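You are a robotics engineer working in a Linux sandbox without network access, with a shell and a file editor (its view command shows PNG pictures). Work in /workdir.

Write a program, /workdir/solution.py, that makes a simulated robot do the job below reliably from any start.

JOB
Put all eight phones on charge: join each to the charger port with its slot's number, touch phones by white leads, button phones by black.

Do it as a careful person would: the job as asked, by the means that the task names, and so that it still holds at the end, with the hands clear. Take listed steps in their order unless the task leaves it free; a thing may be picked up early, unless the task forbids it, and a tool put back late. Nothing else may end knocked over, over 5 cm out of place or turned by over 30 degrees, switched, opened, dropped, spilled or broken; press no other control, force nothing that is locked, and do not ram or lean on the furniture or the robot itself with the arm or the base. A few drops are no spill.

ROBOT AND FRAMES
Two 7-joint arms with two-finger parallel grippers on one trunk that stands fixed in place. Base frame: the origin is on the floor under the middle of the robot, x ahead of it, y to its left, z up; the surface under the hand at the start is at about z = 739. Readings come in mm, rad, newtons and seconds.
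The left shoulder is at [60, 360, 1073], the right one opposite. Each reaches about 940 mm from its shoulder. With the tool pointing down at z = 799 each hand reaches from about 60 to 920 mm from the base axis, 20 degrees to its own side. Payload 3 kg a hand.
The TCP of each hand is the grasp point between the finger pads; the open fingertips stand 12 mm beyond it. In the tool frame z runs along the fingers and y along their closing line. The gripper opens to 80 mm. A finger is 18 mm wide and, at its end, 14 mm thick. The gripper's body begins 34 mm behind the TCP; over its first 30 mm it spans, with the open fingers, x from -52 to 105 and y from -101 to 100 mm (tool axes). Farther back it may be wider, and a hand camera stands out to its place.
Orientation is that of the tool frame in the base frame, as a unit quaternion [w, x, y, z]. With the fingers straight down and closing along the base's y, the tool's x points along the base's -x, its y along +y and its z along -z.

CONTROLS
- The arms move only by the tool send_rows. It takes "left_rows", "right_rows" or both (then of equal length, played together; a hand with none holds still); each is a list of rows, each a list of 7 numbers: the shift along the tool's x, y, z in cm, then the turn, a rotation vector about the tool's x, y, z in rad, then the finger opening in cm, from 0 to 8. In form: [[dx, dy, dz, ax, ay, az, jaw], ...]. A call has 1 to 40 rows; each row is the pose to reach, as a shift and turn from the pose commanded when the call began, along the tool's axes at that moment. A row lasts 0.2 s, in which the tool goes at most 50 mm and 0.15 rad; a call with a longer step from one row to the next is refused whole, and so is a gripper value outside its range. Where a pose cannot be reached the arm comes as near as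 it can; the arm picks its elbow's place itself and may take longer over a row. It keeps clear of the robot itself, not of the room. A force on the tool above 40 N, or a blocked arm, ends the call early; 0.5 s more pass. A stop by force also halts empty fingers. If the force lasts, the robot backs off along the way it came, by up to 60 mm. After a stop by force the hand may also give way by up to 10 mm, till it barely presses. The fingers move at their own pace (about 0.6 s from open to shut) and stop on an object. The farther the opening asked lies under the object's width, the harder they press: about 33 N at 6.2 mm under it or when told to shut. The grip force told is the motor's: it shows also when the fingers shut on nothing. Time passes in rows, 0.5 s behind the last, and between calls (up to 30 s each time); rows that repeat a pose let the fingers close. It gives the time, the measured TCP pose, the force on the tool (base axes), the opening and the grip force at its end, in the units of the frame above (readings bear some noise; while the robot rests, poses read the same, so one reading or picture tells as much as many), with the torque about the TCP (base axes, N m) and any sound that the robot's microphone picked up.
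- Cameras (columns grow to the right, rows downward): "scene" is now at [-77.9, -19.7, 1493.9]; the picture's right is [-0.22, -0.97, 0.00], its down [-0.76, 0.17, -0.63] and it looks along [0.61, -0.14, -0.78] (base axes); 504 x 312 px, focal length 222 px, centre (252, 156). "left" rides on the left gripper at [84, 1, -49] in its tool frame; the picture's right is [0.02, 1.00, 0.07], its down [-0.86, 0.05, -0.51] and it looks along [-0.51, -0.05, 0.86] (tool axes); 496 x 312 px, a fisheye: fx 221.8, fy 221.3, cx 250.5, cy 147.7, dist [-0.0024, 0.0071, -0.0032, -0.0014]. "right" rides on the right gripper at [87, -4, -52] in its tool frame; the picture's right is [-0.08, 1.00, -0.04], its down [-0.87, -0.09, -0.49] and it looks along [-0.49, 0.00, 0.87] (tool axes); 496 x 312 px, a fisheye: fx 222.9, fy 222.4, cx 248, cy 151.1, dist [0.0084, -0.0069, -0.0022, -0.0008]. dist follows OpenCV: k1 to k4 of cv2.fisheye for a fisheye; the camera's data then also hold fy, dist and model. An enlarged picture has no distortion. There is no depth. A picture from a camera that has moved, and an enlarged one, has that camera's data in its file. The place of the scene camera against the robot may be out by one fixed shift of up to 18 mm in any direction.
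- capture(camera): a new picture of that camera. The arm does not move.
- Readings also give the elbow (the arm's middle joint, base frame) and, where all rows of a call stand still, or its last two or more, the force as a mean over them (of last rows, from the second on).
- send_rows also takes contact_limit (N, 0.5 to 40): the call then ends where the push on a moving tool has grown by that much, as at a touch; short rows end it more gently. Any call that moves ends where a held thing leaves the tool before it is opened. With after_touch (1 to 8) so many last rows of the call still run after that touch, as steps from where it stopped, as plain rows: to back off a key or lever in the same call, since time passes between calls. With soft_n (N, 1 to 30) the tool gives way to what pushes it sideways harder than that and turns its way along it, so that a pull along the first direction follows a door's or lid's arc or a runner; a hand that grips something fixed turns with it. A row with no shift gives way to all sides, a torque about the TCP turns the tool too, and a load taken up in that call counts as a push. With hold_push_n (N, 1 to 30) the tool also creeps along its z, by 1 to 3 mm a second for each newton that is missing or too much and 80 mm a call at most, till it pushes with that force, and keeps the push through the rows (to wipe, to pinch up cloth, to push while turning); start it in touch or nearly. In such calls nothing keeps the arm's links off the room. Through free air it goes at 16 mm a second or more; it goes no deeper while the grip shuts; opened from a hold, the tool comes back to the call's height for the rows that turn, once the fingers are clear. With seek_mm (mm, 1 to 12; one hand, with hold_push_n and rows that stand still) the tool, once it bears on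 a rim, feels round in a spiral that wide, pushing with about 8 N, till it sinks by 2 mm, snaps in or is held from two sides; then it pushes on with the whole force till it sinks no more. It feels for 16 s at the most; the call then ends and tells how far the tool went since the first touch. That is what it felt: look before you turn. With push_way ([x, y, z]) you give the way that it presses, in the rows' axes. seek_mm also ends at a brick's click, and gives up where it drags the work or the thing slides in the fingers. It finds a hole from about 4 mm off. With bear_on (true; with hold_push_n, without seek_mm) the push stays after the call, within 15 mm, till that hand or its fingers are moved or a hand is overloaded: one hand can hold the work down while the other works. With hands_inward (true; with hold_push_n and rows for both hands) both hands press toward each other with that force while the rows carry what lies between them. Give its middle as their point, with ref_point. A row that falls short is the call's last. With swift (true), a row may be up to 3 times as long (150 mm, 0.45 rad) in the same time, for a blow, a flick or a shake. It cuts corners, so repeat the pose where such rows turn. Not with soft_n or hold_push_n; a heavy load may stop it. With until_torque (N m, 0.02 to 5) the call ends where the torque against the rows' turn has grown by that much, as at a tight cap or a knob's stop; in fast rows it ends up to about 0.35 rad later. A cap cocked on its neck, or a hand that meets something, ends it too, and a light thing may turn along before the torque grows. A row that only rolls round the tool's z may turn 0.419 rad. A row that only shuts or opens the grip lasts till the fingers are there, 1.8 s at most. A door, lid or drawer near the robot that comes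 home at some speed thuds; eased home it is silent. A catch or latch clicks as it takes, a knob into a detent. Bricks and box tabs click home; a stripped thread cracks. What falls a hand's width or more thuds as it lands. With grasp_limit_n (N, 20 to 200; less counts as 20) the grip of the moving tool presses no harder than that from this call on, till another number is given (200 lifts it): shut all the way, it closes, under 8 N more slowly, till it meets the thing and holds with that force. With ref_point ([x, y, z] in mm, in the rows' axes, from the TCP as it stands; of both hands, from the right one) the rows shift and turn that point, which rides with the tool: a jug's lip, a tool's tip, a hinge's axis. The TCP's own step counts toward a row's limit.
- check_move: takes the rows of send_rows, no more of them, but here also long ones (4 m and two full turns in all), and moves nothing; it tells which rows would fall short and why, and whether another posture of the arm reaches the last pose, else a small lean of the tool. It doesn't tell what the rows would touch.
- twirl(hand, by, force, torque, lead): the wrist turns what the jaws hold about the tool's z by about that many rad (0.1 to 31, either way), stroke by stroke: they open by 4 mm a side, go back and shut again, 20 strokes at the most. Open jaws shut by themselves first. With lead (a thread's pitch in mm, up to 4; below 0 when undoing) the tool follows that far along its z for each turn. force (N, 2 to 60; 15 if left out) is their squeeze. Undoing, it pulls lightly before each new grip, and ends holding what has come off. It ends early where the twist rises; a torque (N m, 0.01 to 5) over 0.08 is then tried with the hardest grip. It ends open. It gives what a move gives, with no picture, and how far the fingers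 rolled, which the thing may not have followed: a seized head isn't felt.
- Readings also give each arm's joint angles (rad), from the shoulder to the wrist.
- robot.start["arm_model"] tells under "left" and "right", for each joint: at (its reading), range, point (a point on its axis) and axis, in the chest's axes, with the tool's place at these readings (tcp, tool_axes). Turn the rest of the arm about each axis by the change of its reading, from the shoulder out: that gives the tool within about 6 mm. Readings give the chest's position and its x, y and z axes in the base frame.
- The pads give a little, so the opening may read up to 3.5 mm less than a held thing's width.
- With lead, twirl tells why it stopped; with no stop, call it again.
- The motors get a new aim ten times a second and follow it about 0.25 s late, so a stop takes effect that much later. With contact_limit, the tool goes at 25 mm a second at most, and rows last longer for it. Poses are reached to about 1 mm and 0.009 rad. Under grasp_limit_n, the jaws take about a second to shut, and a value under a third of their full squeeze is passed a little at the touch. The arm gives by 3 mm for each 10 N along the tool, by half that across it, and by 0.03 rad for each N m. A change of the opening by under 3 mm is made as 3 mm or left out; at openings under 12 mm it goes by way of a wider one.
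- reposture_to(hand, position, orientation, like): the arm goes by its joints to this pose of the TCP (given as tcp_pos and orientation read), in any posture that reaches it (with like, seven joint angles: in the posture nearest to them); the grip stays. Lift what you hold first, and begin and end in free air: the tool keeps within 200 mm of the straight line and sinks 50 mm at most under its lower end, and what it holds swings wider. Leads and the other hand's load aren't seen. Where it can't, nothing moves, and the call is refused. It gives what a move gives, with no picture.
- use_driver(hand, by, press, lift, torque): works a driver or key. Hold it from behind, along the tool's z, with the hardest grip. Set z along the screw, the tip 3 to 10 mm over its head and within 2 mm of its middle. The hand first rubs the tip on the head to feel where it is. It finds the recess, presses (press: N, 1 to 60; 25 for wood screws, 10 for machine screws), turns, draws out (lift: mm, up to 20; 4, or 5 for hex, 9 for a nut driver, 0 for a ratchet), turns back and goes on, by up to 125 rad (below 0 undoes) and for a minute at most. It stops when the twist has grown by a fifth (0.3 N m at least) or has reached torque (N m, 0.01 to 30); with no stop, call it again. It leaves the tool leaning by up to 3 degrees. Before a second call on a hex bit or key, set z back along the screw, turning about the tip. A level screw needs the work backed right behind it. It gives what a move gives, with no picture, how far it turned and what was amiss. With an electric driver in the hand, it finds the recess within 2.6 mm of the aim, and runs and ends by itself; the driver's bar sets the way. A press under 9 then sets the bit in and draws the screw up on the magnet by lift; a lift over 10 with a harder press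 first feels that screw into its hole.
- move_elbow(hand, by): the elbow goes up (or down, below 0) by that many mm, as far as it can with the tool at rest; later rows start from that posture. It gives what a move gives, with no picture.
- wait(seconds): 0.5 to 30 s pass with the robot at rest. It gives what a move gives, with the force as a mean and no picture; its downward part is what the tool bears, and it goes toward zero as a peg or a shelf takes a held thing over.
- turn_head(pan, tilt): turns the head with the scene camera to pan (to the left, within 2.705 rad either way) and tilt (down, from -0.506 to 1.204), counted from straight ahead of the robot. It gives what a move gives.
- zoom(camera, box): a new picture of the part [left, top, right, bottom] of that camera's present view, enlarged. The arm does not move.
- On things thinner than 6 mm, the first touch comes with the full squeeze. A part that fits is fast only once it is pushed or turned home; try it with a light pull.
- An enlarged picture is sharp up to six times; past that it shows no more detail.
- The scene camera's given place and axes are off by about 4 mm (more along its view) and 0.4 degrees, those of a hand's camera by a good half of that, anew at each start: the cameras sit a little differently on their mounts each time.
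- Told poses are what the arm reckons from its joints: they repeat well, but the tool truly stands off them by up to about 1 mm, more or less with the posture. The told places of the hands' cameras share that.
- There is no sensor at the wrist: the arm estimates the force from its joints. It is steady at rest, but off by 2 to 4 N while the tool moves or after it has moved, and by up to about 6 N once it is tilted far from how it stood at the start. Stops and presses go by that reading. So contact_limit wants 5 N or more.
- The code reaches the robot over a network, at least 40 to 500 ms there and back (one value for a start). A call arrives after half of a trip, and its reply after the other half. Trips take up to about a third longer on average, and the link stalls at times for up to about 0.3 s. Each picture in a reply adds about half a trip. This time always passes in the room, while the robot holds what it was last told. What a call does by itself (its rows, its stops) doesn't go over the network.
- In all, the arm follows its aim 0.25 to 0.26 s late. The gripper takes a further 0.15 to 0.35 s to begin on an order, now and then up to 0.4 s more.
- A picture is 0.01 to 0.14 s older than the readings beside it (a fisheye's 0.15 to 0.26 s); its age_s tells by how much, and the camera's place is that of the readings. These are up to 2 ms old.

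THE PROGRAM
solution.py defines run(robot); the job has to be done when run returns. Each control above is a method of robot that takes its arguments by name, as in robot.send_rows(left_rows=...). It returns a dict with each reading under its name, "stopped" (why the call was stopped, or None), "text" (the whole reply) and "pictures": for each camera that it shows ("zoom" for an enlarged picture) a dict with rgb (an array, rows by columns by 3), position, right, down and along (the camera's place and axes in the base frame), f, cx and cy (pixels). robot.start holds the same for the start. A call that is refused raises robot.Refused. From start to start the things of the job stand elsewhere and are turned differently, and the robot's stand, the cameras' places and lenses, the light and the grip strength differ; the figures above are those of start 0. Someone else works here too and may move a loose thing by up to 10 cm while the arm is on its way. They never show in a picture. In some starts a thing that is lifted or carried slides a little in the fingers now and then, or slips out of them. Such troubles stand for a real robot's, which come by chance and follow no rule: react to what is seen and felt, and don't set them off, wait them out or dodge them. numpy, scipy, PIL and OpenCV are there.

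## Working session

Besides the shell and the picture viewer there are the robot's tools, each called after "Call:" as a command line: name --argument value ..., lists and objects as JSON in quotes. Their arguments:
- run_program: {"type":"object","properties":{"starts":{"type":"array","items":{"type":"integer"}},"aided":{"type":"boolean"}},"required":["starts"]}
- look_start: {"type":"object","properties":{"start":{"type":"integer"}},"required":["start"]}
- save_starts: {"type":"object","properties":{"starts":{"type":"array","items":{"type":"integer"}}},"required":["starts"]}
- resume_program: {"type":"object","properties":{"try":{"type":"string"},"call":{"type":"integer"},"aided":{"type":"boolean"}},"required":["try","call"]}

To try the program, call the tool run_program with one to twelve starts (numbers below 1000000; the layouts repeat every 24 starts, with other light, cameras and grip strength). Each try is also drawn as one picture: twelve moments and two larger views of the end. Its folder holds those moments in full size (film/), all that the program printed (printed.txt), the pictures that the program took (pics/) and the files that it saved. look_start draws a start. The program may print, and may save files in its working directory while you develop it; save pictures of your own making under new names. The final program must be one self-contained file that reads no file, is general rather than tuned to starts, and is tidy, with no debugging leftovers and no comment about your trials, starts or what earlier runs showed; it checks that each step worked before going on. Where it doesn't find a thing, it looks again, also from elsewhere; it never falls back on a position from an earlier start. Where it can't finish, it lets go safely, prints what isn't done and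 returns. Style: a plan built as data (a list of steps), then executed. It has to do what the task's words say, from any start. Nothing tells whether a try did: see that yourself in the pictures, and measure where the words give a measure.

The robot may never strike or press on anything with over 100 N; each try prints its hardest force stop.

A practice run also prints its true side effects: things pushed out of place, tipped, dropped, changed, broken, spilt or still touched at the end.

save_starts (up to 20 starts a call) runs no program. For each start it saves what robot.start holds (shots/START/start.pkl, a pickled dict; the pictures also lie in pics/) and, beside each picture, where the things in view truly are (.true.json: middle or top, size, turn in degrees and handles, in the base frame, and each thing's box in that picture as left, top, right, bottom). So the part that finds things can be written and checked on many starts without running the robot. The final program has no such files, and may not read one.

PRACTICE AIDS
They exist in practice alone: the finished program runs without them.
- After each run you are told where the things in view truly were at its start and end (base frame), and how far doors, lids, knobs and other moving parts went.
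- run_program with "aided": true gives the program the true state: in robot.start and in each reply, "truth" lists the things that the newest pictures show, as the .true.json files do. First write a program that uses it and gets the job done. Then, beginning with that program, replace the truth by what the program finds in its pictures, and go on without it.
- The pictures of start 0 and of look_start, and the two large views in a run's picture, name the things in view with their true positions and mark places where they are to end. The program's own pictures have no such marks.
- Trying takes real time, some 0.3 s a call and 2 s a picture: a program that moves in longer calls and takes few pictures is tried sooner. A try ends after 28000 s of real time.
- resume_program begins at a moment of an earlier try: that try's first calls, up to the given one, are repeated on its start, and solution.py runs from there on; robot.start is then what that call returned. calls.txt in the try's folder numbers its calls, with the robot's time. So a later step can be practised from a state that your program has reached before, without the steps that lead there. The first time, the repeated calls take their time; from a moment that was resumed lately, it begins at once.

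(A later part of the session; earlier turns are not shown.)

View /workdir/pics/a.png

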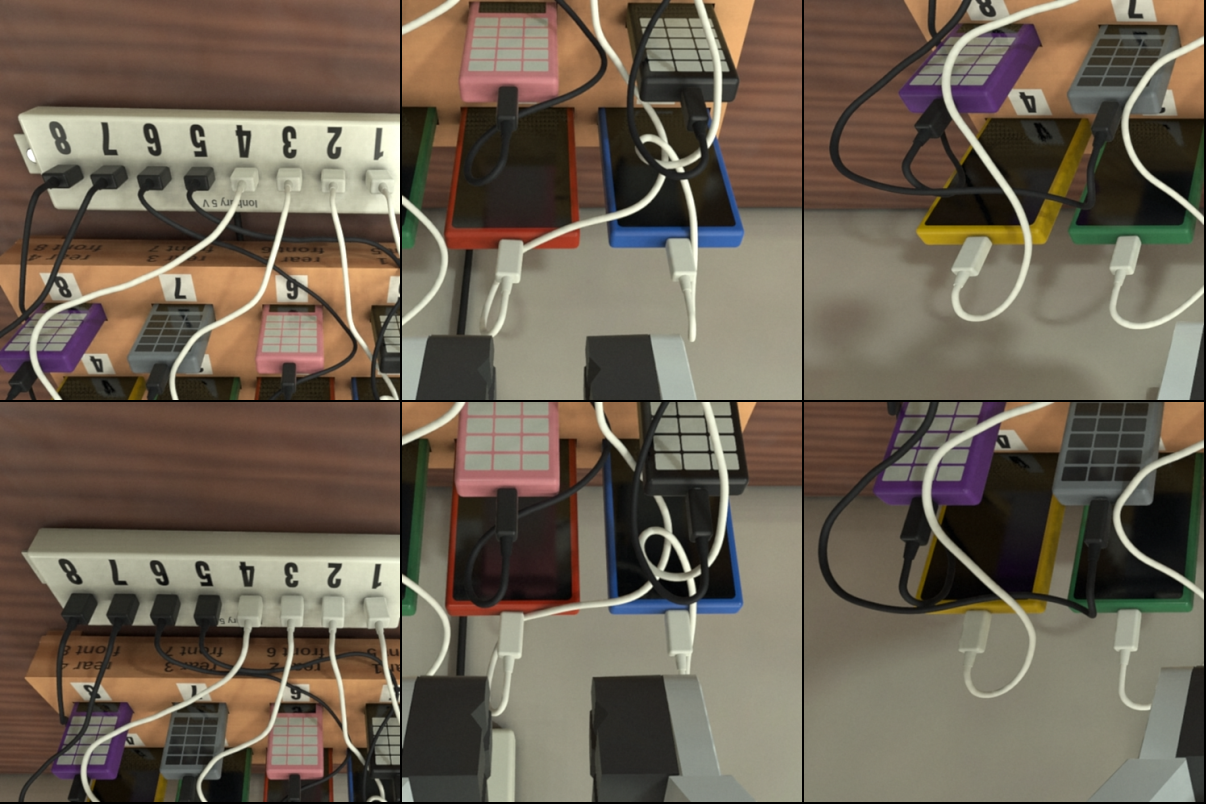

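```bash
cd /workdir && ls && wc -l parts/*.py && cat parts/10_head.py parts/15_dev.py parts/20_model.py
```

```text
dev
parts
parts_017
parts_018
pics
runs
shots
solution.py
start0
  102 parts/10_head.py
   48 parts/15_dev.py
   76 parts/20_model.py
   99 parts/30_kin.py
  126 parts/40_view.py
  315 parts/50_arm.py
   86 parts/60_station.py
  168 parts/65_chart.py
  299 parts/70_handle.py
  421 parts/80_job.py
 1740 total
"""Put eight phones on charge: each lead goes into its charger port, then into its phone.

Lengths are in mm. Places are given in the bench frame: its origin lies on the bench
under the middle of the charger's ports, x runs toward the rack, y to the left, z up.
"""
from dataclasses import dataclass
from itertools import islice

import cv2
import numpy as np
from scipy.optimize import least_squares
from scipy.sparse.csgraph import dijkstra
from scipy.spatial.transform import Rotation

# ---------------------------------------------------------------- geometry

EX, EY, EZ = np.eye(3)
DOWN = np.diag([-1.0, 1.0, -1.0])


def vec(*values):
    return np.array(values, float)


def unit(v):
    return v / (np.linalg.norm(v, axis=-1, keepdims=True) + 1e-12)


def turn(rotvec):
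    return Rotation.from_rotvec(rotvec).as_matrix()


def rotvec_of(matrix):
    return Rotation.from_matrix(matrix).as_rotvec()


def heading(angle):
    return np.stack([np.cos(angle), np.sin(angle), np.zeros_like(angle)], -1)


def attitude(camera_side, lift):
    """Tool axes with the camera toward a heading, raised (or lowered) by an angle."""
    return turn(EZ * (camera_side - np.pi)) @ turn(EY * lift) @ DOWN


def in_steps(poses, shift, twist):
    """The poses with others between them, at most that many mm and rad apart."""
    track = [poses[0]]
    for (start, was), (end, tool) in zip(poses, poses[1:]):
        change = rotvec_of(was.T @ tool)
        count = int(np.ceil(max(1, np.linalg.norm(end - start) / shift, np.linalg.norm(change) / twist)))
        track += [(start + (end - start) * share, was @ turn(change * share))
                  for share in np.arange(1, count + 1) / count]
    return track


def shifted(pose, shift):
    return pose[0] + shift, pose[1]


def raised(pose, height):
    return shifted(pose, height * EZ)


def nested(outer, inner):
    return outer[0] + outer[1] @ inner[0], outer[1] @ inner[1]


def relative(pose, outer):
    return (pose[0] - outer[0]) @ outer[1], outer[1].T @ pose[1]


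def wrapped(angle):
    return (angle + np.pi) % (2 * np.pi) - np.pi


def grid(*axes):
    return np.stack(np.meshgrid(*axes, indexing="ij"), -1).astype(float)


def span(half, step):
    count = int(round(half / step))
    return np.arange(-count, count + 1) * float(step)


def ring(corners):
    return np.stack([corners, np.roll(corners, -1, 0)], 1)


def oblong(depth, width):
    corners = [(1, 1), (1, 0), (1, -1), (0, -1), (-1, -1), (-1, 0), (-1, 1), (0, 1)]
    return ring(np.array([(x * depth / 2, y * width / 2, 0) for x, y in corners]))


def circle(diameter):
    return ring(heading(np.arange(12) * np.pi / 6) * diameter / 2)


class Setback(Exception):
    """A step did not work; it may be tried again."""


import pickle, time  # dev
np.set_printoptions(precision=2, suppress=True, linewidth=200)  # dev
LOG = []  # dev
CALLS = [0, 0.0]  # dev
def note(*a):  # dev
    LOG.append(f"[{CALLS[0]} {CALLS[1]:.0f}s] " + " ".join(f"{x:.2f}" if isinstance(x, (float, np.floating)) else str(x) for x in a))  # dev
    if CALLS[0]: open("log.txt", "w").write("\n".join(LOG) + "\n")  # dev
    elif 'STEP' not in LOG[-1]: print(LOG[-1])  # dev
def keep(name, thing):  # dev
    if CALLS[0]: pickle.dump([{k: v for k, v in t.__dict__.items() if k != "blurred"} if isinstance(t, View) else t for t in thing] if isinstance(thing, tuple) else thing, open(f"{name}.pkl", "wb"))  # dev
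class Counting:  # dev
    def __init__(self, robot): self._r = robot  # dev
    def __getattr__(self, n):  # dev
        v = getattr(self._r, n)  # dev
        if n in ("start", "Refused"): return v  # dev
        def f(**k):  # dev
            CALLS[0] += 1  # dev
            try: r = v(**k)  # dev
            except self._r.Refused as e: note("REFUSED", n, str(e)[:150]); raise  # dev
            CALLS[1] = r.get("clock", CALLS[1])  # dev
            with open("trace.pkl", "ab") as out: pickle.dump((CALLS[0], n, k, {a: b for a, b in r.items() if a != "pictures"}), out)  # dev
            for p in (r.get("pictures") or {}).values(): p["call"] = CALLS[0]  # dev
            if r.get("stopped") and "contact_limit" not in k: note("STOPPED", n, r["stopped"])  # dev
            if r.get("heard") and r["heard"] != "snap": note("HEARD", n, r["heard"])  # dev
            return r  # dev
        return f  # dev
RESUME = None  # dev
def snapshot(job, index):  # dev
    start = {k: v for k, v in job.robot.start.items() if k not in ("truth", "text")}  # dev
    start["pictures"] = {n: dict(p, rgb=p["rgb"].shape) for n, p in start["pictures"].items()}  # dev
    keep(f"state{CALLS[0]}", dict(index=index, start=start, job={k: v for k, v in job.__dict__.items() if k not in ("robot", "arms", "arm_at")},  # dev
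         arms={a.name: {k: v for k, v in a.__dict__.items() if k not in ("robot", "other", "reply", "linkage", "random", "lens")} for a in job.arms}))  # dev
def dev_start(robot):  # dev
    robot = Counting(robot)  # dev
    if not RESUME: return robot, Job(robot), 0  # dev
    import base64  # dev
    state, now = pickle.loads(base64.b64decode(RESUME[1])), robot.start  # dev
    for p in state["start"]["pictures"].values(): p["rgb"] = np.zeros(p["rgb"], np.uint8)  # dev
    robot.start = state["start"]  # dev
    job = Job(robot)  # dev
    job.__dict__.update(state["job"])  # dev
    CALLS[:] = RESUME[0], now["clock"]  # dev
    for a in job.arms:  # dev
        a.__dict__.update(state["arms"][a.name])  # dev
        a.reply = now if "left_tcp_pos" in now else robot.wait(seconds=0.5)  # dev
        a.set_frame(a.frame)  # dev
        a.jaw = min(a.opening, 80)  # dev
    return robot, job, state["index"]  # dev
# ---------------------------------------------------------------- the equipment

BENCH_HEIGHT = 739.0
BENCH_TOP = np.array([[-180, -458], [308, 450]], float)
CHARGER_TOP = 30.0
PORTS = {n: vec(0, 135 - 30 * n, CHARGER_TOP) for n in range(1, 9)}
SOCKETS = {n: vec(164, 220 - 88 * n, 161) if n <= 4 else vec(92, 572 - 88 * n, 127)
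           for n in range(1, 9)}

# Boxes (low corner, high corner) that the arms keep out of.
STATION = np.array([
    [[-31, -128, 0], [25, 128, 30]],         # charger
    [[-14, -152, 0], [12, 152, 7]],          # its screws
    [[53, -179, 0], [199, 179, 55]],         # rack
    [[84, -158, 0], [100, 158, 127]],        # button phones
    [[157, -170, 0], [171, 170, 161]],       # touch phones
], float)
MAINS_CORD = np.array([[20, -8, 0], [310, 8, 12]], float)
FIXTURES = np.concatenate([STATION, [
    [[306, -2000, 0], [900, 2000, 2000]],    # wall
    [[265, -50, 180], [900, 50, 300]],       # wall outlet
    [[-200, 448, 0], [900, 2000, 25]],       # the neighbour's mat
    [[150, 500, 0], [900, 2000, 330]],       # the neighbour's board
    [[-400, -2000, 0], [900, -540, 90]],     # things on the next table
]])
WITH_CORDS = np.concatenate([FIXTURES, [[[-40, -130, 0], [60, 130, 130]], [[30, -160, 0], [190, 160, 230]]]])

BODY, SLEEVE, CORD = 24.0, 8.0, 365.0
BODY_ROUND = 1.3


@dataclass(eq=False)
class Kind:
    """A kind of plug. Its frame lies where the pin leaves the body, with x toward the tip."""
    width: float
    thick: float
    pin_width: float
    pin_thick: float
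    pin_round: float
    pin: float
    most_roll: float
    rim: np.ndarray


CHARGER_PLUG = Kind(16, 9, 12, 4.5, 0, 9, 0.25, np.vstack([oblong(5.6, 13.2), oblong(7, 14.6)]))
PHONE_PLUGS = {"white": Kind(12.5, 7, 8.3, 2.6, 0, 6, 0.62, np.vstack([oblong(3.4, 9), oblong(5.2, 10.8)])),
               "black": Kind(9.5, 9, 3.3, 3.3, 1.65, 14, np.pi, np.vstack([circle(4.4), circle(6.2)]))}
COLOURS = {n: "white" if n <= 4 else "black" for n in SOCKETS}
LANDMARKS = ([(place, CHARGER_PLUG.rim) for place in PORTS.values()]
             + [(place, PHONE_PLUGS[COLOURS[n]].rim) for n, place in SOCKETS.items()])


@dataclass(eq=False)
class Plug:
    """A plug that lies on the bench."""
    kind: Kind
    colour: str
    place: np.ndarray
    yaw: float
    likeness: float = 1.0
    pitch: float = 0.0
    roll: float = 0.0

    @property
    def pose(self):
        return self.place, turn(EZ * self.yaw) @ turn(EY * self.pitch) @ turn(EX * self.roll)

    @property
    def lies_well(self):
        """Whether leaning fingers can stand it upright in its mouth from the way it lies."""
        return abs(self.roll) < self.kind.most_roll and -0.14 < self.pitch < 0.33

    def at(self, ahead):
        return self.place + ahead * heading(self.yaw)
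```

```bash
cd /workdir && cat parts/80_job.py
```

```text
# ---------------------------------------------------------------- the ways of a lead

LANE_END = 400.0
HANGING = 435.0   # a lead held this high hangs clear of the bench
SPRING = 0.6      # by this angle the bend in a lead's middle turns its plugs off the line between them


def inward(lane):
    return -lane * np.pi / 2


def crossing(start, lane):
    """The places by which a hanging lead goes round the station to a lane, if it has to."""
    return [vec(-110, y, HANGING + 25) for y in (start[1], 150 * lane) if start[1] * lane < 60]


def from_hanging(far_end, ending):
    """The poses that stand a hanging lead's end on a spot in a lane and lay the lead toward the ports."""
    lane = np.sign(far_end[1])
    hang = far_end + vec(0, -75 * lane, HANGING), attitude(inward(lane), LEAN)
    middle = vec(-60, (hang[0][1] + 2 * ending[0][0][1]) / 3, 190), attitude(1.5 * inward(lane), LEAN / 2)
    return [hang, hang, raised(hang, -95), middle]


def to_port(plug, port, far_end):
    """The way to take a lying charger plug, stretch its lead out and bring it into the port."""
    grasp, ending, lane = grasp_pose(plug), way_in(plug, port), np.sign(far_end[1])
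    x, y, _ = grasp[0]
    high = vec(np.clip(x, -45, 150), y if x < 0 else np.sign(y) * max(abs(y), 240), 330)
    yaws = np.linspace(plug.yaw % (2 * np.pi), inward(lane) % (2 * np.pi), 4)[1:]
    corners = [(place, attitude(yaw, LEAN / 2)) for place, yaw in zip(crossing(high, lane), yaws)]
    return Way(grasp, [(high, grasp[1]), *corners, *from_hanging(far_end, ending)], ending)


def to_socket(plug, socket):
    """The way to take a lying phone plug and bring it into the socket."""
    grasp, ending = grasp_pose(plug), way_in(plug, socket)
    middle = vec(-20, (grasp[0][1] + ending[0][0][1]) / 2, ending[0][0][2] - 20)
    return Way(grasp, [(middle, attitude(plug.yaw + wrapped(np.pi - plug.yaw) / 2, 0))], ending)


def plug_in(arm, kind, held, way, chain, mouth):
    """Bring the held plug along the way and seat it; if that fails, put it down again."""
    retreats = [(way.grasp, [])]
    try:
        carry(arm, chain, kind)
        retreats = [(way.grasp, way.through)]
        if kind is CHARGER_PLUG:
            (place, _), (hang, _) = way.through[-1], way.through[-2]
            retreats[:0] = [((vec(x, place[1], 22), attitude(inward(np.sign(hang[1])), lift)), way.through[-1:])
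                            for x in (-90, -60) for lift in (LEAN, LEAN / 2)]
        return deliver(arm, kind, held, mouth)
    except Setback:
        if np.linalg.norm(arm.position - mouth) < 60:
            arm.follow(approach(mouth, kind, held)[::-1])
        put_down(arm, retreats)
        raise


def take_and_plug_in(arms, plug, mouth, way_for):
    """Plug in a plug as it lies; returns the arm and where it found the mouth, or None if no arm can."""
    arm = set_out(arms, way_for(plug))
    if not arm:
        return None
    note("take", arm.name, plug.kind.width, plug.place, np.degrees(plug.yaw))  # dev
    if not look_closer(arm, plug, raised(grasp_pose(plug), 60)):
        raise Setback("the plug is not where it was")
    way = way_for(plug)
    chain = arm.plan_on(way) if plug.lies_well else None
    if chain is None:
        arm.glide(arm.position + 40 * EZ, jaw=20)
        return None
    return arm, plug_in(arm, plug.kind, pick(arm, plug), way, [way.above, *chain], mouth)


# ---------------------------------------------------------------- moving a lead on the bench

@dataclass
class Hold:
    """A place to take a lead, so far behind a plug; yaw is the way toward that plug's tip."""
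    behind: float
    centre: np.ndarray
    yaw: float
    skew: float
    lift: float
    jaw: float
    litter: float

    def tool(self, turned, lift):
        return attitude(self.yaw + self.skew + turned, lift)

    def pose(self, centre, turned=0.0):
        tool = self.tool(turned, self.lift)
        return vec(*(centre - 5 * tool[:, 2])[:2], finger_drop(tool)), tool


def holds_on(chart, plug, cord, random):
    """The places where the hand has room to take the lead, the likeliest first."""
    jaw, cord = plug.kind.width + 9, cord[4:]
    litter = chart.littered(plug.at(-11), plug.yaw, (-10, 11), (jaw / 2 - 1, jaw / 2 + 15))
    holds = [Hold(0, plug.at(-11), plug.yaw, flip, lift, jaw, litter)
             for lift in (0, 0.4, LEAN, -0.35) for flip in (0, np.pi)]
    for i in range(4, 62, 2):
        yaw = np.arctan2(*(cord[i - 2] - cord[i + 2])[1::-1])
        for skew in span(1, 0.25) if chart.read(chart.clutter, cord[i - 2:i + 3]).min() > 0.5 else ():
            jaw = 18 + 22 * abs(np.tan(skew))
            litter = chart.littered(cord[i], yaw + skew, (-10, 11), (jaw / 2 - 2, jaw / 2 + 16))
            holds += [Hold(21 + 4 * i, cord[i], yaw, skew + flip, lift, jaw, litter)
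                      for flip in (0, np.pi) for lift in (0, 0.25, -0.25, -0.45) if litter < 10]
    roomy = [hold for hold in holds if hand_gap(hold.pose(hold.centre)) > 6]
    return sorted(roomy, key=lambda hold: hold.behind + hold.jaw + min(hold.litter, 40)
                  + abs(hold.lift) * (150 if hold.behind else 15) + random.uniform(0, 15))


def crowding(chart, cord, spot):
    """How much of other leads lies around a spot."""
    return chart.littered(spot, np.pi / 2, (-25, 26), (0.5, 36), cord)


def lane_spots(xs, ys, lane):
    return grid(xs, lane * np.array(ys), [0]).reshape(-1, 3)


def laid_end(kind, spot):
    return Plug(kind, "", spot + kind.thick / 2 * EZ, np.sign(spot[1]) * np.pi / 2)


def end_spots(lane, ys):
    """Spots where leaning fingers have room for a phone plug that points outward."""
    return [spot for spot in lane_spots(np.arange(-120, 1, 15), ys, lane)
            if spot[0] < -115 or hand_gap(grasp_pose(laid_end(CHARGER_PLUG, spot))) > 20]


def laid_plug(spot, lane, curl):
    """How a charger plug comes to lie that is put down on a spot; curl is the side its lead bends to."""
    yaw = curl * SPRING + inward(lane)
    return Plug(CHARGER_PLUG, "", spot + 15 * heading(yaw) + CHARGER_PLUG.thick / 2 * EZ, yaw)


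def laying_out(hold, lane, spot):
    """Ways to lift a lead clear and lay it along a lane, the held end toward the charger."""
    start, height = hold.pose(hold.centre), HANGING - min(hold.behind, 160)
    x, y, _ = start[0]
    high = vec(np.clip(x, -45, 180), y if x < -40 else np.sign(y) * max(abs(y), 280), height)
    hang = vec(np.clip(spot[0], -80, 0), lane * (min(lane * spot[1] + 280, LANE_END) - 70), height)
    behind_rack = [raised(start, 220)] * int(x > 150 and abs(y) < 280)
    least = wrapped(inward(lane) - hold.yaw)
    for tilt in (0, 0.6):
        for turned in (least, least - np.copysign(2 * np.pi, least))[:1 + (abs(least) > 2)]:
            halfway, tool = (turn(EX * lane * tilt) @ hold.tool(share * turned, 0) for share in (0.5, 1))
            end = hold.pose(spot + lane * min(hold.behind, 60) * EY, turned)
            yield Way(start, [*behind_rack, (high, hold.tool(0, 0)), ((high + hang) / 2, halfway),
                              (hang, tool), (hang, tool), (hang - 75 * EZ, tool)], [raised(end, 60), end])


def shifting(hold, spot):
    """Ways to lay the free end of a plugged lead on a spot in a lane, pointing outward."""
    turned = wrapped(np.sign(spot[1]) * np.pi / 2 - hold.yaw)
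    end = hold.pose(spot - np.sign(spot[1]) * (hold.behind + 11) * EY, turned)
    yield Way(hold.pose(hold.centre), [], [raised(end, 70), end])


def dragging(hold):
    """Ways to draw a lead over the bench, from the wall into the open."""
    start, side = hold.pose(hold.centre), np.sign(hold.centre[1])
    for y in (400, 370):
        path = [hold.pose(vec(x, side * y, 0)) for x in (min(hold.centre[0], 245), 90)]
        yield Way(start, [], [raised(start, 100), start, *path])


def take_hold(arms, plug, holds, ways):
    """Shut the fingers at the first hold from which an arm can go one of the ways."""
    reachable = (hold for hold in holds[:80] if any(len(arm.postures([hold.pose(hold.centre)])) for arm in arms))
    for hold, way in ((hold, way) for hold in islice(reachable, 12) for way in ways(hold)):
        arm = set_out(arms, way)
        chain = arm and arm.plan_on(way)
        if chain is not None:
            break
    else:
        raise Setback("no hand has room to take the lead")
    note("move_lead", arm.name, plug.colour, plug.kind.width, plug.place, np.degrees(plug.yaw), "hold", hold.behind, hold.skew, hold.lift, hold.litter, "to", way.ending[-1][0])  # dev
    if hold.behind == 0 and look_closer(arm, plug, raised(way.grasp, 60)):
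        hold.centre, hold.yaw = plug.at(-11), plug.yaw
    grasp = hold.pose(hold.centre)
    floor = touch_bench(arm, grasp, hold.jaw)
    rise = max(floor + (0.3 if hold.behind else 0.7), 4.5 if hold.litter >= 10 else -9)
    arm.follow([raised(grasp, rise)])
    close_on(arm)
    return arm, way, chain, rise


def drag_lead(arms, plug, holds):
    arm, way, _, rise = take_hold(arms, plug, holds, dragging)
    arm.follow([raised(pose, rise + 1.5) for pose in way.ending[2:]], pace=12)
    release(arm)


def move_lead(arms, plug, holds, ways):
    """Lift a lead and put it down another way."""
    arm, way, chain, rise = take_hold(arms, plug, holds, ways)
    try:
        carry(arm, [way.above, *chain, raised(way.ending[-1], 14)])
    except Setback:
        put_down(arm, [(way.grasp, [])])
        raise
    arm.follow([raised(way.ending[-1], rise + 2)], pace=5)
    release(arm)


# ---------------------------------------------------------------- the job

class Job:
    def __init__(self, robot):
        self.robot = robot
        self.arms = left, right = Arm(robot, "left"), Arm(robot, "right")
        left.other, right.other = right, left
        self.arm_at = {1: left, -1: right}
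        self.random = np.random.default_rng(0)
        self.in_port = {}      # port number: the spot to which its lead's end was laid
        self.in_phone = set()
        self.tried = []        # the spots used for the present lead
        self.other_ends = []   # where the other leads' phone plugs lay when the present lead was taken
        self.efforts = {}

    def clear_view(self):
        for arm in self.arms:
            if not arm.swing(PARKED):
                raise Setback(f"the {arm.name} arm can't be parked")

    def find_station(self):
        find_station(self.robot, self.arms)

    def calibrate(self, side):
        calibrate(self.arm_at[side])

    def charts(self, colour, sides, stands):
        """Charts from one stand after another, with their charger plugs and phone plugs."""
        for side in sides:
            for stand in stands:
                chart = survey(self.arms, side, stand)
                if chart:
                    plugs = chart.plugs(colour)
                    note("plugs", [(p.kind.width, *p.place[:2].round().astype(int).tolist(), round(np.degrees(p.yaw)), round(float(p.likeness), 2)) for p in plugs])  # dev
                    yield (chart, [plug for plug in plugs if plug.kind is CHARGER_PLUG],
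                           [plug for plug in plugs if plug.kind is not CHARGER_PLUG])

    def lane_chart(self, colour, lane):
        for chart, _, ends in self.charts(colour, [lane], [OVER_LANE, OVER_SIDE]):
            return chart, ends
        raise Setback("no hand can look at the lane")

    def effort(self, way):
        key = np.round([place for place, _ in (way.grasp, *way.through, *way.ending)]).tobytes()
        if key not in self.efforts:
            self.efforts[key] = min(arm.effort(way) for arm in self.arms)
        return self.efforts[key]

    def wear(self, spot):
        """How often spots near this one have been tried in vain."""
        return sum(max(0, 1 - np.linalg.norm(spot - earlier) / 60) for earlier in self.tried)

    def good_ends(self, number, lane, chart, cord, others=()):
        """Spots in a lane from which a phone plug can be taken to its phone, the best first."""
        kind, port = PHONE_PLUGS[COLOURS[number]], PORTS[number]
        ys = np.unique(np.clip(lane * port[1] + vec(315, 290, 265), 245, LANE_END))

        def cost(spot):
            confusion = sum(np.linalg.norm(spot - other) < 55 for other in others)
            return (np.linalg.norm((spot - vec(-55, lane * ys.max(), 0)) / (100, 200, 1)) + confusion
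                    + crowding(chart, cord, spot - 15 * lane * EY) / 170 + self.wear(spot))

        return (spot for spot in sorted(end_spots(lane, ys), key=cost)
                if self.effort(to_socket(laid_end(kind, spot), SOCKETS[number])) < 1.3)

    def loose_plugs(self, colour, side):
        """A chart with plugs of loose leads, charger plugs if any show, and with all its phone plugs."""
        stands = [OVER_SIDE if colour == "white" and not self.tried else OVER_LANE, OVER_BACK]
        seen = []
        for chart, chargers, ends in self.charts(colour, (side, -side), stands):
            plain = [plug for plug in chargers if plug.likeness > 0.82]
            if plain:
                return chart, sorted(plain, key=lambda plug: abs(plug.place[0] + 40) + 2 * chart.beside(plug)), ends
            seen += [(chart, [plug], ends) for plug in chargers + ends]
        if not seen:
            raise Setback(f"no loose {colour} lead is to be seen")
        return max(seen, key=lambda sighting: sighting[1][0].likeness + self.random.uniform(0, 0.05))

    def take_to_port(self, number, chart, plug, ends):
        """Plug in a lead as it lies; False if no arm can."""
        port, cord, own_end = PORTS[number], chart.cord(plug), chart.partner(plug, ends)
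        self.other_ends = [end.place for end in ends if end is not own_end]
        for lane in (chart.side, -chart.side):
            samples = lane_spots([-90, -30], [min(lane * port[1] + 300, LANE_END)], lane)
            if all(self.effort(to_port(plug, port, spot)) > 3 for spot in samples):
                continue
            if lane != chart.side:
                chart, ends = self.lane_chart(plug.colour, lane)
                self.other_ends += [end.place for end in ends]
            for far_end in islice(self.good_ends(number, lane, chart, cord, self.other_ends), 6):
                note("far end", far_end)  # dev
                self.tried.append(far_end)
                seated = take_and_plug_in(self.arms, plug, port, lambda plug: to_port(plug, port, far_end))
                if seated:
                    self.in_port[number], self.seated = far_end, (seated[0].side, seated[1])
                    return True
                if not plug.lies_well:
                    return False
        return False

    def lay_ready(self, number, chart, plug):
        """Lay a lead along its lane so that its plug can be taken to the port."""
        cord, port, lane = chart.cord(plug), PORTS[number], chart.side
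        holds = holds_on(chart, plug, cord, self.random)
        if holds and holds[0].behind and holds[0].centre[0] > 200:
            return drag_lead(self.arms, plug, holds)
        curl = 1 if (cord[-1] - plug.place) @ heading(plug.yaw + np.pi / 2) > 0 else -1
        far_ends = [vec(-45, way * min(way * port[1] + 300, LANE_END), 0) for way in (lane, -lane)]

        def cost(spot):
            laid = laid_plug(spot, lane, curl)
            efforts = [self.effort(to_port(laid, port, end)) for end in far_ends if hand_gap(grasp_pose(laid)) > 12]
            return (min(efforts, default=9) + abs(lane * spot[1] - 170) / 400 + self.wear(spot)
                    + crowding(chart, cord, spot) / 300)

        spots = sorted([*lane_spots([-90, -50], [140, 190], lane), *lane_spots([0, 40], [215], lane),
                        *lane_spots([-85, -115], [80, 0], lane)], key=cost)[:3]
        note("lay_ready", curl, [(round(float(cost(s)), 1), *s[:2].astype(int).tolist()) for s in spots])  # dev
        self.tried.append(spots[0])
        return move_lead(self.arms, plug, holds,
                         lambda hold: (way for spot in spots for way in laying_out(hold, lane, spot)))

    def plug_charger(self, number, side):
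        for _ in range(4):
            chart, plugs, ends = self.loose_plugs(COLOURS[number], side)
            for plug in plugs:
                note("takeable?", plug.kind.width, plug.place, np.degrees(plug.yaw), "litter", chart.beside(plug))  # dev
                if plug.kind is CHARGER_PLUG and chart.beside(plug) < 10 and self.take_to_port(number, chart, plug, ends):
                    return
            self.lay_ready(number, chart, plugs[0])
            side = chart.side
        raise Setback(f"no {COLOURS[number]} lead could be laid ready")

    def free_end(self, number):
        """A chart with the phone plug of the lead in that port, if it lies on the bench."""
        port, expected = PORTS[number], self.in_port[number]
        lane = np.sign(expected[1])
        for chart, chargers, ends in self.charts(COLOURS[number], (lane, -lane), [OVER_LANE, OVER_SIDE]):
            taken = [chart.partner(plug, ends) for plug in chargers]
            free = [end for end in ends if end not in taken and np.linalg.norm(end.place - port) < CORD + 30
                    and all(np.linalg.norm(end.place - place) > 12 for place in self.other_ends)]
            merits = {end: end.likeness + 0.06 * unit(end.place - port) @ heading(end.yaw)
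                      - np.linalg.norm(end.place - expected) / 3000 for end in free}
            if free and max(merits.values()) > 0.78:
                return chart, max(free, key=merits.get)
        return None, None

    def shift_end(self, number, chart, plug):
        """Put the free end of a plugged lead where leaning fingers can take it."""
        cord = chart.cord(plug)
        for spot in islice(self.good_ends(number, chart.side, chart, cord[:40], self.other_ends), 1):
            self.tried.append(spot)
            move_lead(self.arms, plug, holds_on(chart, plug, cord, self.random), lambda hold: shifting(hold, spot))
            self.in_port[number] = spot

    def plug_phone(self, number):
        socket = np.mean([arm.sockets[number] for arm in self.arms], 0)
        for _ in range(4):
            chart, plug = self.free_end(number)
            if not plug:
                break
            note("takeable?", plug.kind.width, plug.place, np.degrees(plug.yaw), "litter", chart.beside(plug), "off", plug.place - self.in_port[number])  # dev
            if chart.beside(plug) < 10 and take_and_plug_in(self.arms, plug, socket,
                                                             lambda plug: to_socket(plug, socket)):
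                self.in_phone.add(number)
                return
            self.shift_end(number, chart, plug)
        raise Setback("the lead's free end could not be taken")

    def connect(self, number, side):
        if number not in self.in_port:
            self.plug_charger(number, side)
            snapshot(self, self.index)  # dev
        self.plug_phone(number)
        self.tried = []

    def inspect(self):
        for arm in self.arms:
            for stand in ((vec(0, arm.side * 60, 330), attitude(np.pi, -0.15)), (vec(-90, arm.side * 60, 270), attitude(np.pi, -0.45))):
                if arm.travel(arm.postures([stand], WITH_CORDS)):
                    keep(f"inspect{CALLS[0]}", tuple(arm.look(middle, radius) for middle, radius in [(vec(0, 0, 40), 130), (vec(128, 88, 160), 95), (vec(128, -88, 160), 95)]))  # dev

    def withdraw(self):
        for arm in self.arms:
            arm.park()
        self.robot.zoom(camera="scene", box=[190, 90, 314, 190])  # dev


PLAN = [("clear_view",), ("find_station",), ("calibrate", 1), ("calibrate", -1),
        ("connect", 8, -1), ("connect", 7, -1), ("connect", 6, 1), ("connect", 5, 1),
        ("connect", 4, -1), ("connect", 3, -1), ("connect", 2, 1), ("connect", 1, 1),
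        ("inspect",), ("withdraw",)]
TRIES = 3


def run(robot):
    robot, job, first = dev_start(robot)  # dev
    for job.index, (name, *arguments) in list(enumerate(PLAN))[first:]:
        for attempt in range(TRIES):
            note("STEP", name, *arguments)  # dev
            snapshot(job, job.index)  # dev
            try:
                getattr(job, name)(*arguments)
                break
            except Setback as setback:
                note("SETBACK", setback)  # dev
                for arm in job.arms:
                    if arm.frame is not BASE and arm.position[2] < 100:
                        release(arm)
        else:
            print("Not done:", name, *arguments)
            return job.withdraw()
```

```bash
cd /workdir && cat parts/70_handle.py
```

```text
# ---------------------------------------------------------------- taking a plug

LEAN = np.radians(50)   # of the fingers over a lying plug; a quarter turn less stands it upright
GRIP_BACK = 18.0
PADS_GIVE = 0.7


def finger_drop(tool):
    """How far the fingers reach under the TCP."""
    return 12 * abs(tool[2, 2]) + 9 * abs(tool[2, 0])


def unrolled(axes):
    """A held plug's axes, rolled so that its width lies between the fingers."""
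    top = unit(np.cross(axes[:, 0], -EY))
    return np.column_stack([axes[:, 0], np.cross(top, axes[:, 0]), top])


def grasp_pose(plug):
    tool = attitude(plug.yaw, LEAN)
    return vec(*plug.at(-GRIP_BACK)[:2], finger_drop(tool)), tool


def plug_edges(kind, eyes):
    """A plug's outlines (n, m, 2, 3) as seen from the eyes (n, 3), all in its own frame."""
    def extreme(width, thick, radius, way):
        return np.sign(way) * vec(0, width / 2 - radius, thick / 2 - radius) + radius * way

    toward = unit(eyes * (0, 1, 1))
    aside = np.cross(toward, EX)
    body, pin = (kind.width, kind.thick, BODY_ROUND), (kind.pin_width, kind.pin_thick, kind.pin_round)
    ridge = extreme(*body, toward) - BODY_ROUND * toward - BODY * EX
    root = toward * np.sum(extreme(*pin, toward) * toward, 1, keepdims=True)
    edges = []
    for way in (aside, -aside):
        side, pin_side = extreme(*body, way), extreme(*pin, way)
        edges += [(side - x * EX, side - (x + 5) * EX) for x in (2, 7, 12, 17)]
        edges += [(pin_side + x * EX, pin_side + (x + kind.pin / 3) * EX) for x in (0.6, 0.6 + kind.pin / 3)]
        edges += [(kind.pin * EX + 0 * pin_side, kind.pin * EX + 0.6 * pin_side), (root, root + 0.8 * pin_side),
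                  (ridge, side - BODY_ROUND * way - BODY * EX),
                  (2.65 * way - (BODY + 2) * EX, 2.3 * way - (BODY + SLEEVE - 1) * EX)]
    return np.moveaxis(np.array(edges), 2, 0)


def fit_plug(views, kind, pose, limits):
    """The plug's pose near a given one, and how well it shows.

    The limits are shifts along its axes and turns about them, counted at the place where it is gripped.
    """
    def poses(values):
        axes = pose[1] @ turn(values[:, 3:] * (0, 1, 1)) @ turn(values[:, 3:] * (1, 0, 0))
        return pose[0] + (values[:, :3] - GRIP_BACK * EX) @ pose[1].T + GRIP_BACK * axes[..., 0], axes

    def outline(view, values):
        places, axes = poses(values)
        eyes = ((view.place - places)[:, None] @ axes)[:, 0]
        return places[:, None, None] + plug_edges(kind, eyes) @ np.swapaxes(axes, 1, 2)[:, None]

    values, score = fit_outline(views, outline, limits, limits[:2].max())
    found = tuple(part[0] for part in poses(values[None]))
    note("fit", views[0].picture["call"], kind.width, score, values[:3], np.degrees(values[3:]))  # dev
    keep(f"fit{views[0].picture['call']}", (*views, kind.width, found, pose, limits))  # dev
    return found, score


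def look_closer(arm, plug, above):
    """Look from two places above a plug how it lies; False if it is not there."""
    ahead, left = heading(plug.yaw), heading(plug.yaw + np.pi / 2)
    pairs = [[shifted(above, (aside + way * 20) * left - way * slant * ahead) for way in (1, -1)]
             for aside in (0, 16, -16) for slant in (15, -15, 0)]
    views = []
    for pose in next((pair for pair in pairs if arm.can_follow(pair)), [above]):
        if not arm.follow([pose], jaw=66):
            raise Setback("the hand met something above the plug")
        views.append(arm.look(plug.at(-9), 33))
    pose, _ = fit_plug(views, plug.kind, plug.pose, vec(6, 6, 3, 0, 0, 0.15))
    (place, axes), score = fit_plug(views, plug.kind, pose, vec(2, 2, 3, 1.57, 0.25, 0.06))
    if score > 0.3:
        plug.place = place
        plug.yaw, plug.pitch, plug.roll = Rotation.from_matrix(axes).as_euler("ZYX")
    note("lies", plug.colour, plug.kind.width, score, place, np.degrees([plug.yaw, plug.pitch, plug.roll]))  # dev
    return score > 0.3


def touch_bench(arm, pose, jaw):
    """Bring the open fingers down till they rest on something; returns how far above the pose."""
    arm.follow([raised(pose, 30)], jaw=jaw, rest=1)
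    if arm.follow([raised(pose, 7)], pace=10):
        arm.follow([raised(pose, -6)], pace=1.0, contact_limit=6)
    floor = arm.measured()[0][2] - pose[0][2]
    note("touch", floor, arm.force)  # dev
    if floor > 6:
        raise Setback("the fingers met something above the bench")
    return floor


def check_grip(arm, kind=None):
    """Make sure that the fingers hold a plug of that kind, or else any part of a lead."""
    least, most = (kind.thick - 1.8, np.hypot(kind.width, kind.thick)) if kind else (1, 19)
    if not least < arm.opening < most:
        raise Setback("the fingers do not hold what they should")


def close_on(arm, kind=None):
    arm.glide(jaw=0, rest=2)
    note("closed", kind and kind.width, arm.opening, arm.reading("finger_force"))  # dev
    check_grip(arm, kind)


def carry(arm, stops, kind=None, **options):
    """Take what the fingers hold through poses or postures."""
    for stop in stops:
        if isinstance(stop, tuple):
            arrived = arm.follow([stop], **options)
        else:
            arrived = arm.swing(stop) or not arm.reply["stopped"] and arm.follow([arm.linkage.pose(stop)])
        if not arrived:
            raise Setback("the hand was stopped with the lead")
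        if np.linalg.norm(arm.force) > 9: note("FORCE", arm.force)  # dev
        check_grip(arm, kind)


def pick(arm, plug):
    """From above the plug, take it with leaning fingers; returns its pose in the tool frame."""
    grasp = grasp_pose(plug)
    floor = touch_bench(arm, grasp, plug.kind.width + 7)
    arm.follow([raised(grasp, floor + 0.6)])
    close_on(arm, plug.kind)
    place, axes = relative(plug.pose, arm.measured())
    centred = turn(np.cross(axes[:, 0], unit(axes[:, 0] * (1, 0, 1))))
    return place * (1, 0, 1), centred @ axes


def measure_held(arm, kind, held):
    """Look how the plug sits in the fingers now."""
    check_grip(arm, kind)
    flat = abs(arm.opening + PADS_GIVE - kind.width) < 0.8
    expected = nested(arm.measured(), (held[0], unrolled(held[1]) if flat else held[1]))
    views = [arm.look(expected[0] - (BODY - kind.pin) / 2 * expected[1][:, 0], 24)]
    fit_plug(views, kind, expected, vec(5, 2, 3, 0 if flat else 0.3, 0.2, 0.05))  # dev
    pose, score = fit_plug(views, kind, expected, vec(5, 2, 0, 0 if flat else 0.3, 0, 0.05))
    return relative(pose if score > 0.3 else expected, arm.measured())


def release(arm):
    """Open the fingers a little and draw them up."""
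    arm.glide(jaw=max(arm.opening + 10, 20), rest=2)
    arm.glide(vec(*arm.position[:2], max(arm.position[2], 112)), pace=30)


def put_down(arm, ways):
    """Go back along the first of the ways that the arm can manage, and let go of the lead."""
    note("PUT DOWN", arm.opening)  # dev
    try:
        for grasp, through in ways if arm.jaw == 0 and arm.opening > 1 else ():
            chains, _ = arm.plans(Way(grasp, through, [(arm.position, arm.tool)]), arm.joints)
            if len(chains):
                carry(arm, [*chains[0][-2::-1], raised(grasp, 6)])
                break
    finally:
        release(arm)


# ---------------------------------------------------------------- plugging in

UPRIGHT = np.column_stack([-EZ, -EY, -EX])
PROBES = [(0, 0), (1.3, 0), (-1.3, 0), (2.6, 0), (-2.6, 0), (0, 1.2), (0, -1.2), (3.8, 0), (-3.8, 0)]
# Where the plug's tip stops for a look on its way, counted from the mouth.
TO_PORT = [vec(-20, 30, 95), vec(-15, 3, 45), vec(-15, 3, 12)]
TO_SOCKET = [vec(-25, 40, 60), vec(-15, -15, 45), vec(-5, 0, 14)]


def poised(mouth, kind, held, depth=0.0):
    """The tool's pose that has the plug upright with its tip that deep in the mouth."""
    tool = UPRIGHT @ (unrolled(held[1]) if kind.pin_round else held[1]).T
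    return mouth + (kind.pin - depth) * EZ - tool @ held[0], tool


def approach(mouth, kind, held):
    inward = np.sign(PORTS[4][1] - mouth[1])
    stops = TO_PORT if kind is CHARGER_PLUG else TO_SOCKET * vec(1, inward, 1)
    return [shifted(poised(mouth, kind, held), stop) for stop in stops]


def way_in(plug, mouth):
    """The last poses, down to the seat, if the plug is taken as it lies."""
    held = relative(plug.pose, grasp_pose(plug))
    return [*approach(mouth, plug.kind, held), poised(mouth, plug.kind, held, plug.kind.pin)]


def tip(pose, kind, held):
    place, axes = nested(pose, held)
    return place + kind.pin * axes[:, 0]


def push_on(arm, most, travel):
    """Push down step by step till the force reads that much; True once the plug snaps home."""
    for _ in range(int(travel / 2.5)):
        if "snap" in arm.heard or arm.force[2] > most or not arm.glide(arm.position - 2.5 * EZ, pace=1.5):
            break
        note("  push", arm.measured()[0] - arm.position, arm.measured()[0][2], arm.force, arm.opening)  # dev
    return "snap" in arm.heard


def rock(arm, kind, held):
    """Tip a jammed plug a little each way, till it slips on; True if it snaps home."""
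    position, tool = arm.position, arm.tool
    pivot, level = tip((position, tool), kind, held), tip(arm.measured(), kind, held)[2]
    for axis in (EY, -EY, EX, -EX, 0 * EZ):
        tilt = turn(0.045 * axis)
        arm.follow([(pivot + tilt @ (position - pivot), tilt @ tool)], rest=1)
        note("  rock", axis, level - tip(arm.measured(), kind, held)[2], arm.force)  # dev
        if "snap" in arm.heard or tip(arm.measured(), kind, held)[2] < level - 1.5:
            break
    return "snap" in arm.heard


def ease_off(arm):
    arm.glide(vec(*arm.position[:2], arm.measured()[0][2]), pace=4)


def seat(arm, mouth, kind, held):
    """From just above the mouth, feel the held plug in and push it till it snaps home."""
    def sunk():
        return mouth[2] - tip(arm.measured(), kind, held)[2]

    arm.heard = ""
    arm.follow([poised(mouth, kind, held, -2.5)], pace=2)
    lag = (tip(arm.measured(), kind, held) - mouth) * (1, 1, 0)
    for back, aside in PROBES:
        aim = mouth - lag - back * unit(arm.tool[:, 0] * (1, 1, 0)) + aside * arm.tool[:, 1]
        arm.follow([poised(aim, kind, held, -2.5)], pace=2)
        unloaded = arm.force[2]
        arm.follow([poised(aim, kind, held, 5.5)], pace=1.5)
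        note("  probe", (back, aside), sunk(), arm.force - unloaded * EZ, tip(arm.measured(), kind, held) - mouth)  # dev
        if sunk() > 1.2 and (push_on(arm, unloaded + 18, kind.pin + 10) or rock(arm, kind, held)
                             or push_on(arm, unloaded + 23, kind.pin)):
            note("SEATED", kind.width, (back, aside), sunk(), arm.force[2] - unloaded, tip(arm.measured(), kind, held) - mouth)  # dev
            return ease_off(arm)
        ease_off(arm)
        held = measure_held(arm, kind, held)
        note("  no snap, sunk", sunk())  # dev
        if sunk() > max(kind.pin / 2, 3.5):
            return press_home(arm, tip(arm.measured(), kind, held) + (kind.pin + BODY) * EZ - lag, kind)
        arm.glide(arm.position + (3 + max(sunk(), 0)) * EZ, pace=2)
        if nested(arm.measured(), held)[0][2] > arm.position[2] - finger_drop(arm.tool) + 0.4 * kind.pin:
            break
    raise Setback("the plug does not go in")


def loosen(arm):
    """Open the fingers just clear of the plug, away from its neighbour."""
    arm.glide(arm.position + 0.7 * arm.tool[:, 1], jaw=max(arm.opening + 3.3, 12.2), rest=2)


def press_home(arm, back, kind):
    """Press on the back of a plug that stands part of the way in."""
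    note("PRESS HOME", back)  # dev
    loosen(arm)
    above = back - arm.tool @ vec(9, 0, 12) + 2 * EZ
    arm.glide(vec(*arm.position[:2], above[2]), above, pace=5)
    arm.glide(jaw=6.2, rest=3)
    snapped = push_on(arm, arm.force[2] + 29, kind.pin + 14)
    arm.glide(above, pace=5)
    if not snapped:
        raise Setback("the plug does not snap home")


def let_go(arm):
    """Draw the fingers off the seated plug and straighten the hand on the way up."""
    loosen(arm)
    position, tool = arm.position, arm.tool
    back, aside = unit(tool[:, 0] * (1, 1, 0)), tool[:, 1]
    arm.glide(position + 16 * back + 2 * EZ, pace=8)
    keep(f"after{CALLS[0]}", (arm.look(position - 10 * back - 8 * EZ, 34),))  # dev
    arm.follow([(position + far * back + wide * aside + high * EZ, turn(aside * angle) @ tool)
                for far, wide, high, angle in ((30, 8, 47, 0.15), (46, 20, 130, 0.5))])


def deliver(arm, kind, held, mouth):
    """Bring the held plug near the mouth, look where that is and seat the plug; returns where."""
    views = []
    for stop in approach(mouth, kind, held):
        carry(arm, [stop], kind)
        views.append(arm.look(mouth, 20))
        if len(views) == 2:
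            held = measure_held(arm, kind, held)
    found, score = find_rim(views, mouth, kind.rim, 3.5, 3.5)
    note("mouth", arm.name, views[0].picture["call"], found - mouth, score, arm.joints)  # dev
    keep(f"mouth{views[0].picture['call']}", (*views, mouth, kind.width))  # dev
    mouth = found if score > 0.3 else mouth
    if kind is CHARGER_PLUG:
        level = poised(mouth, kind, held, -2.5)
        arm.follow([shifted(level, vec(-15, 2.5, 0)), shifted(level, 2.5 * EY)], pace=6)
    seat(arm, mouth, kind, held)
    let_go(arm)
    return mouth
```

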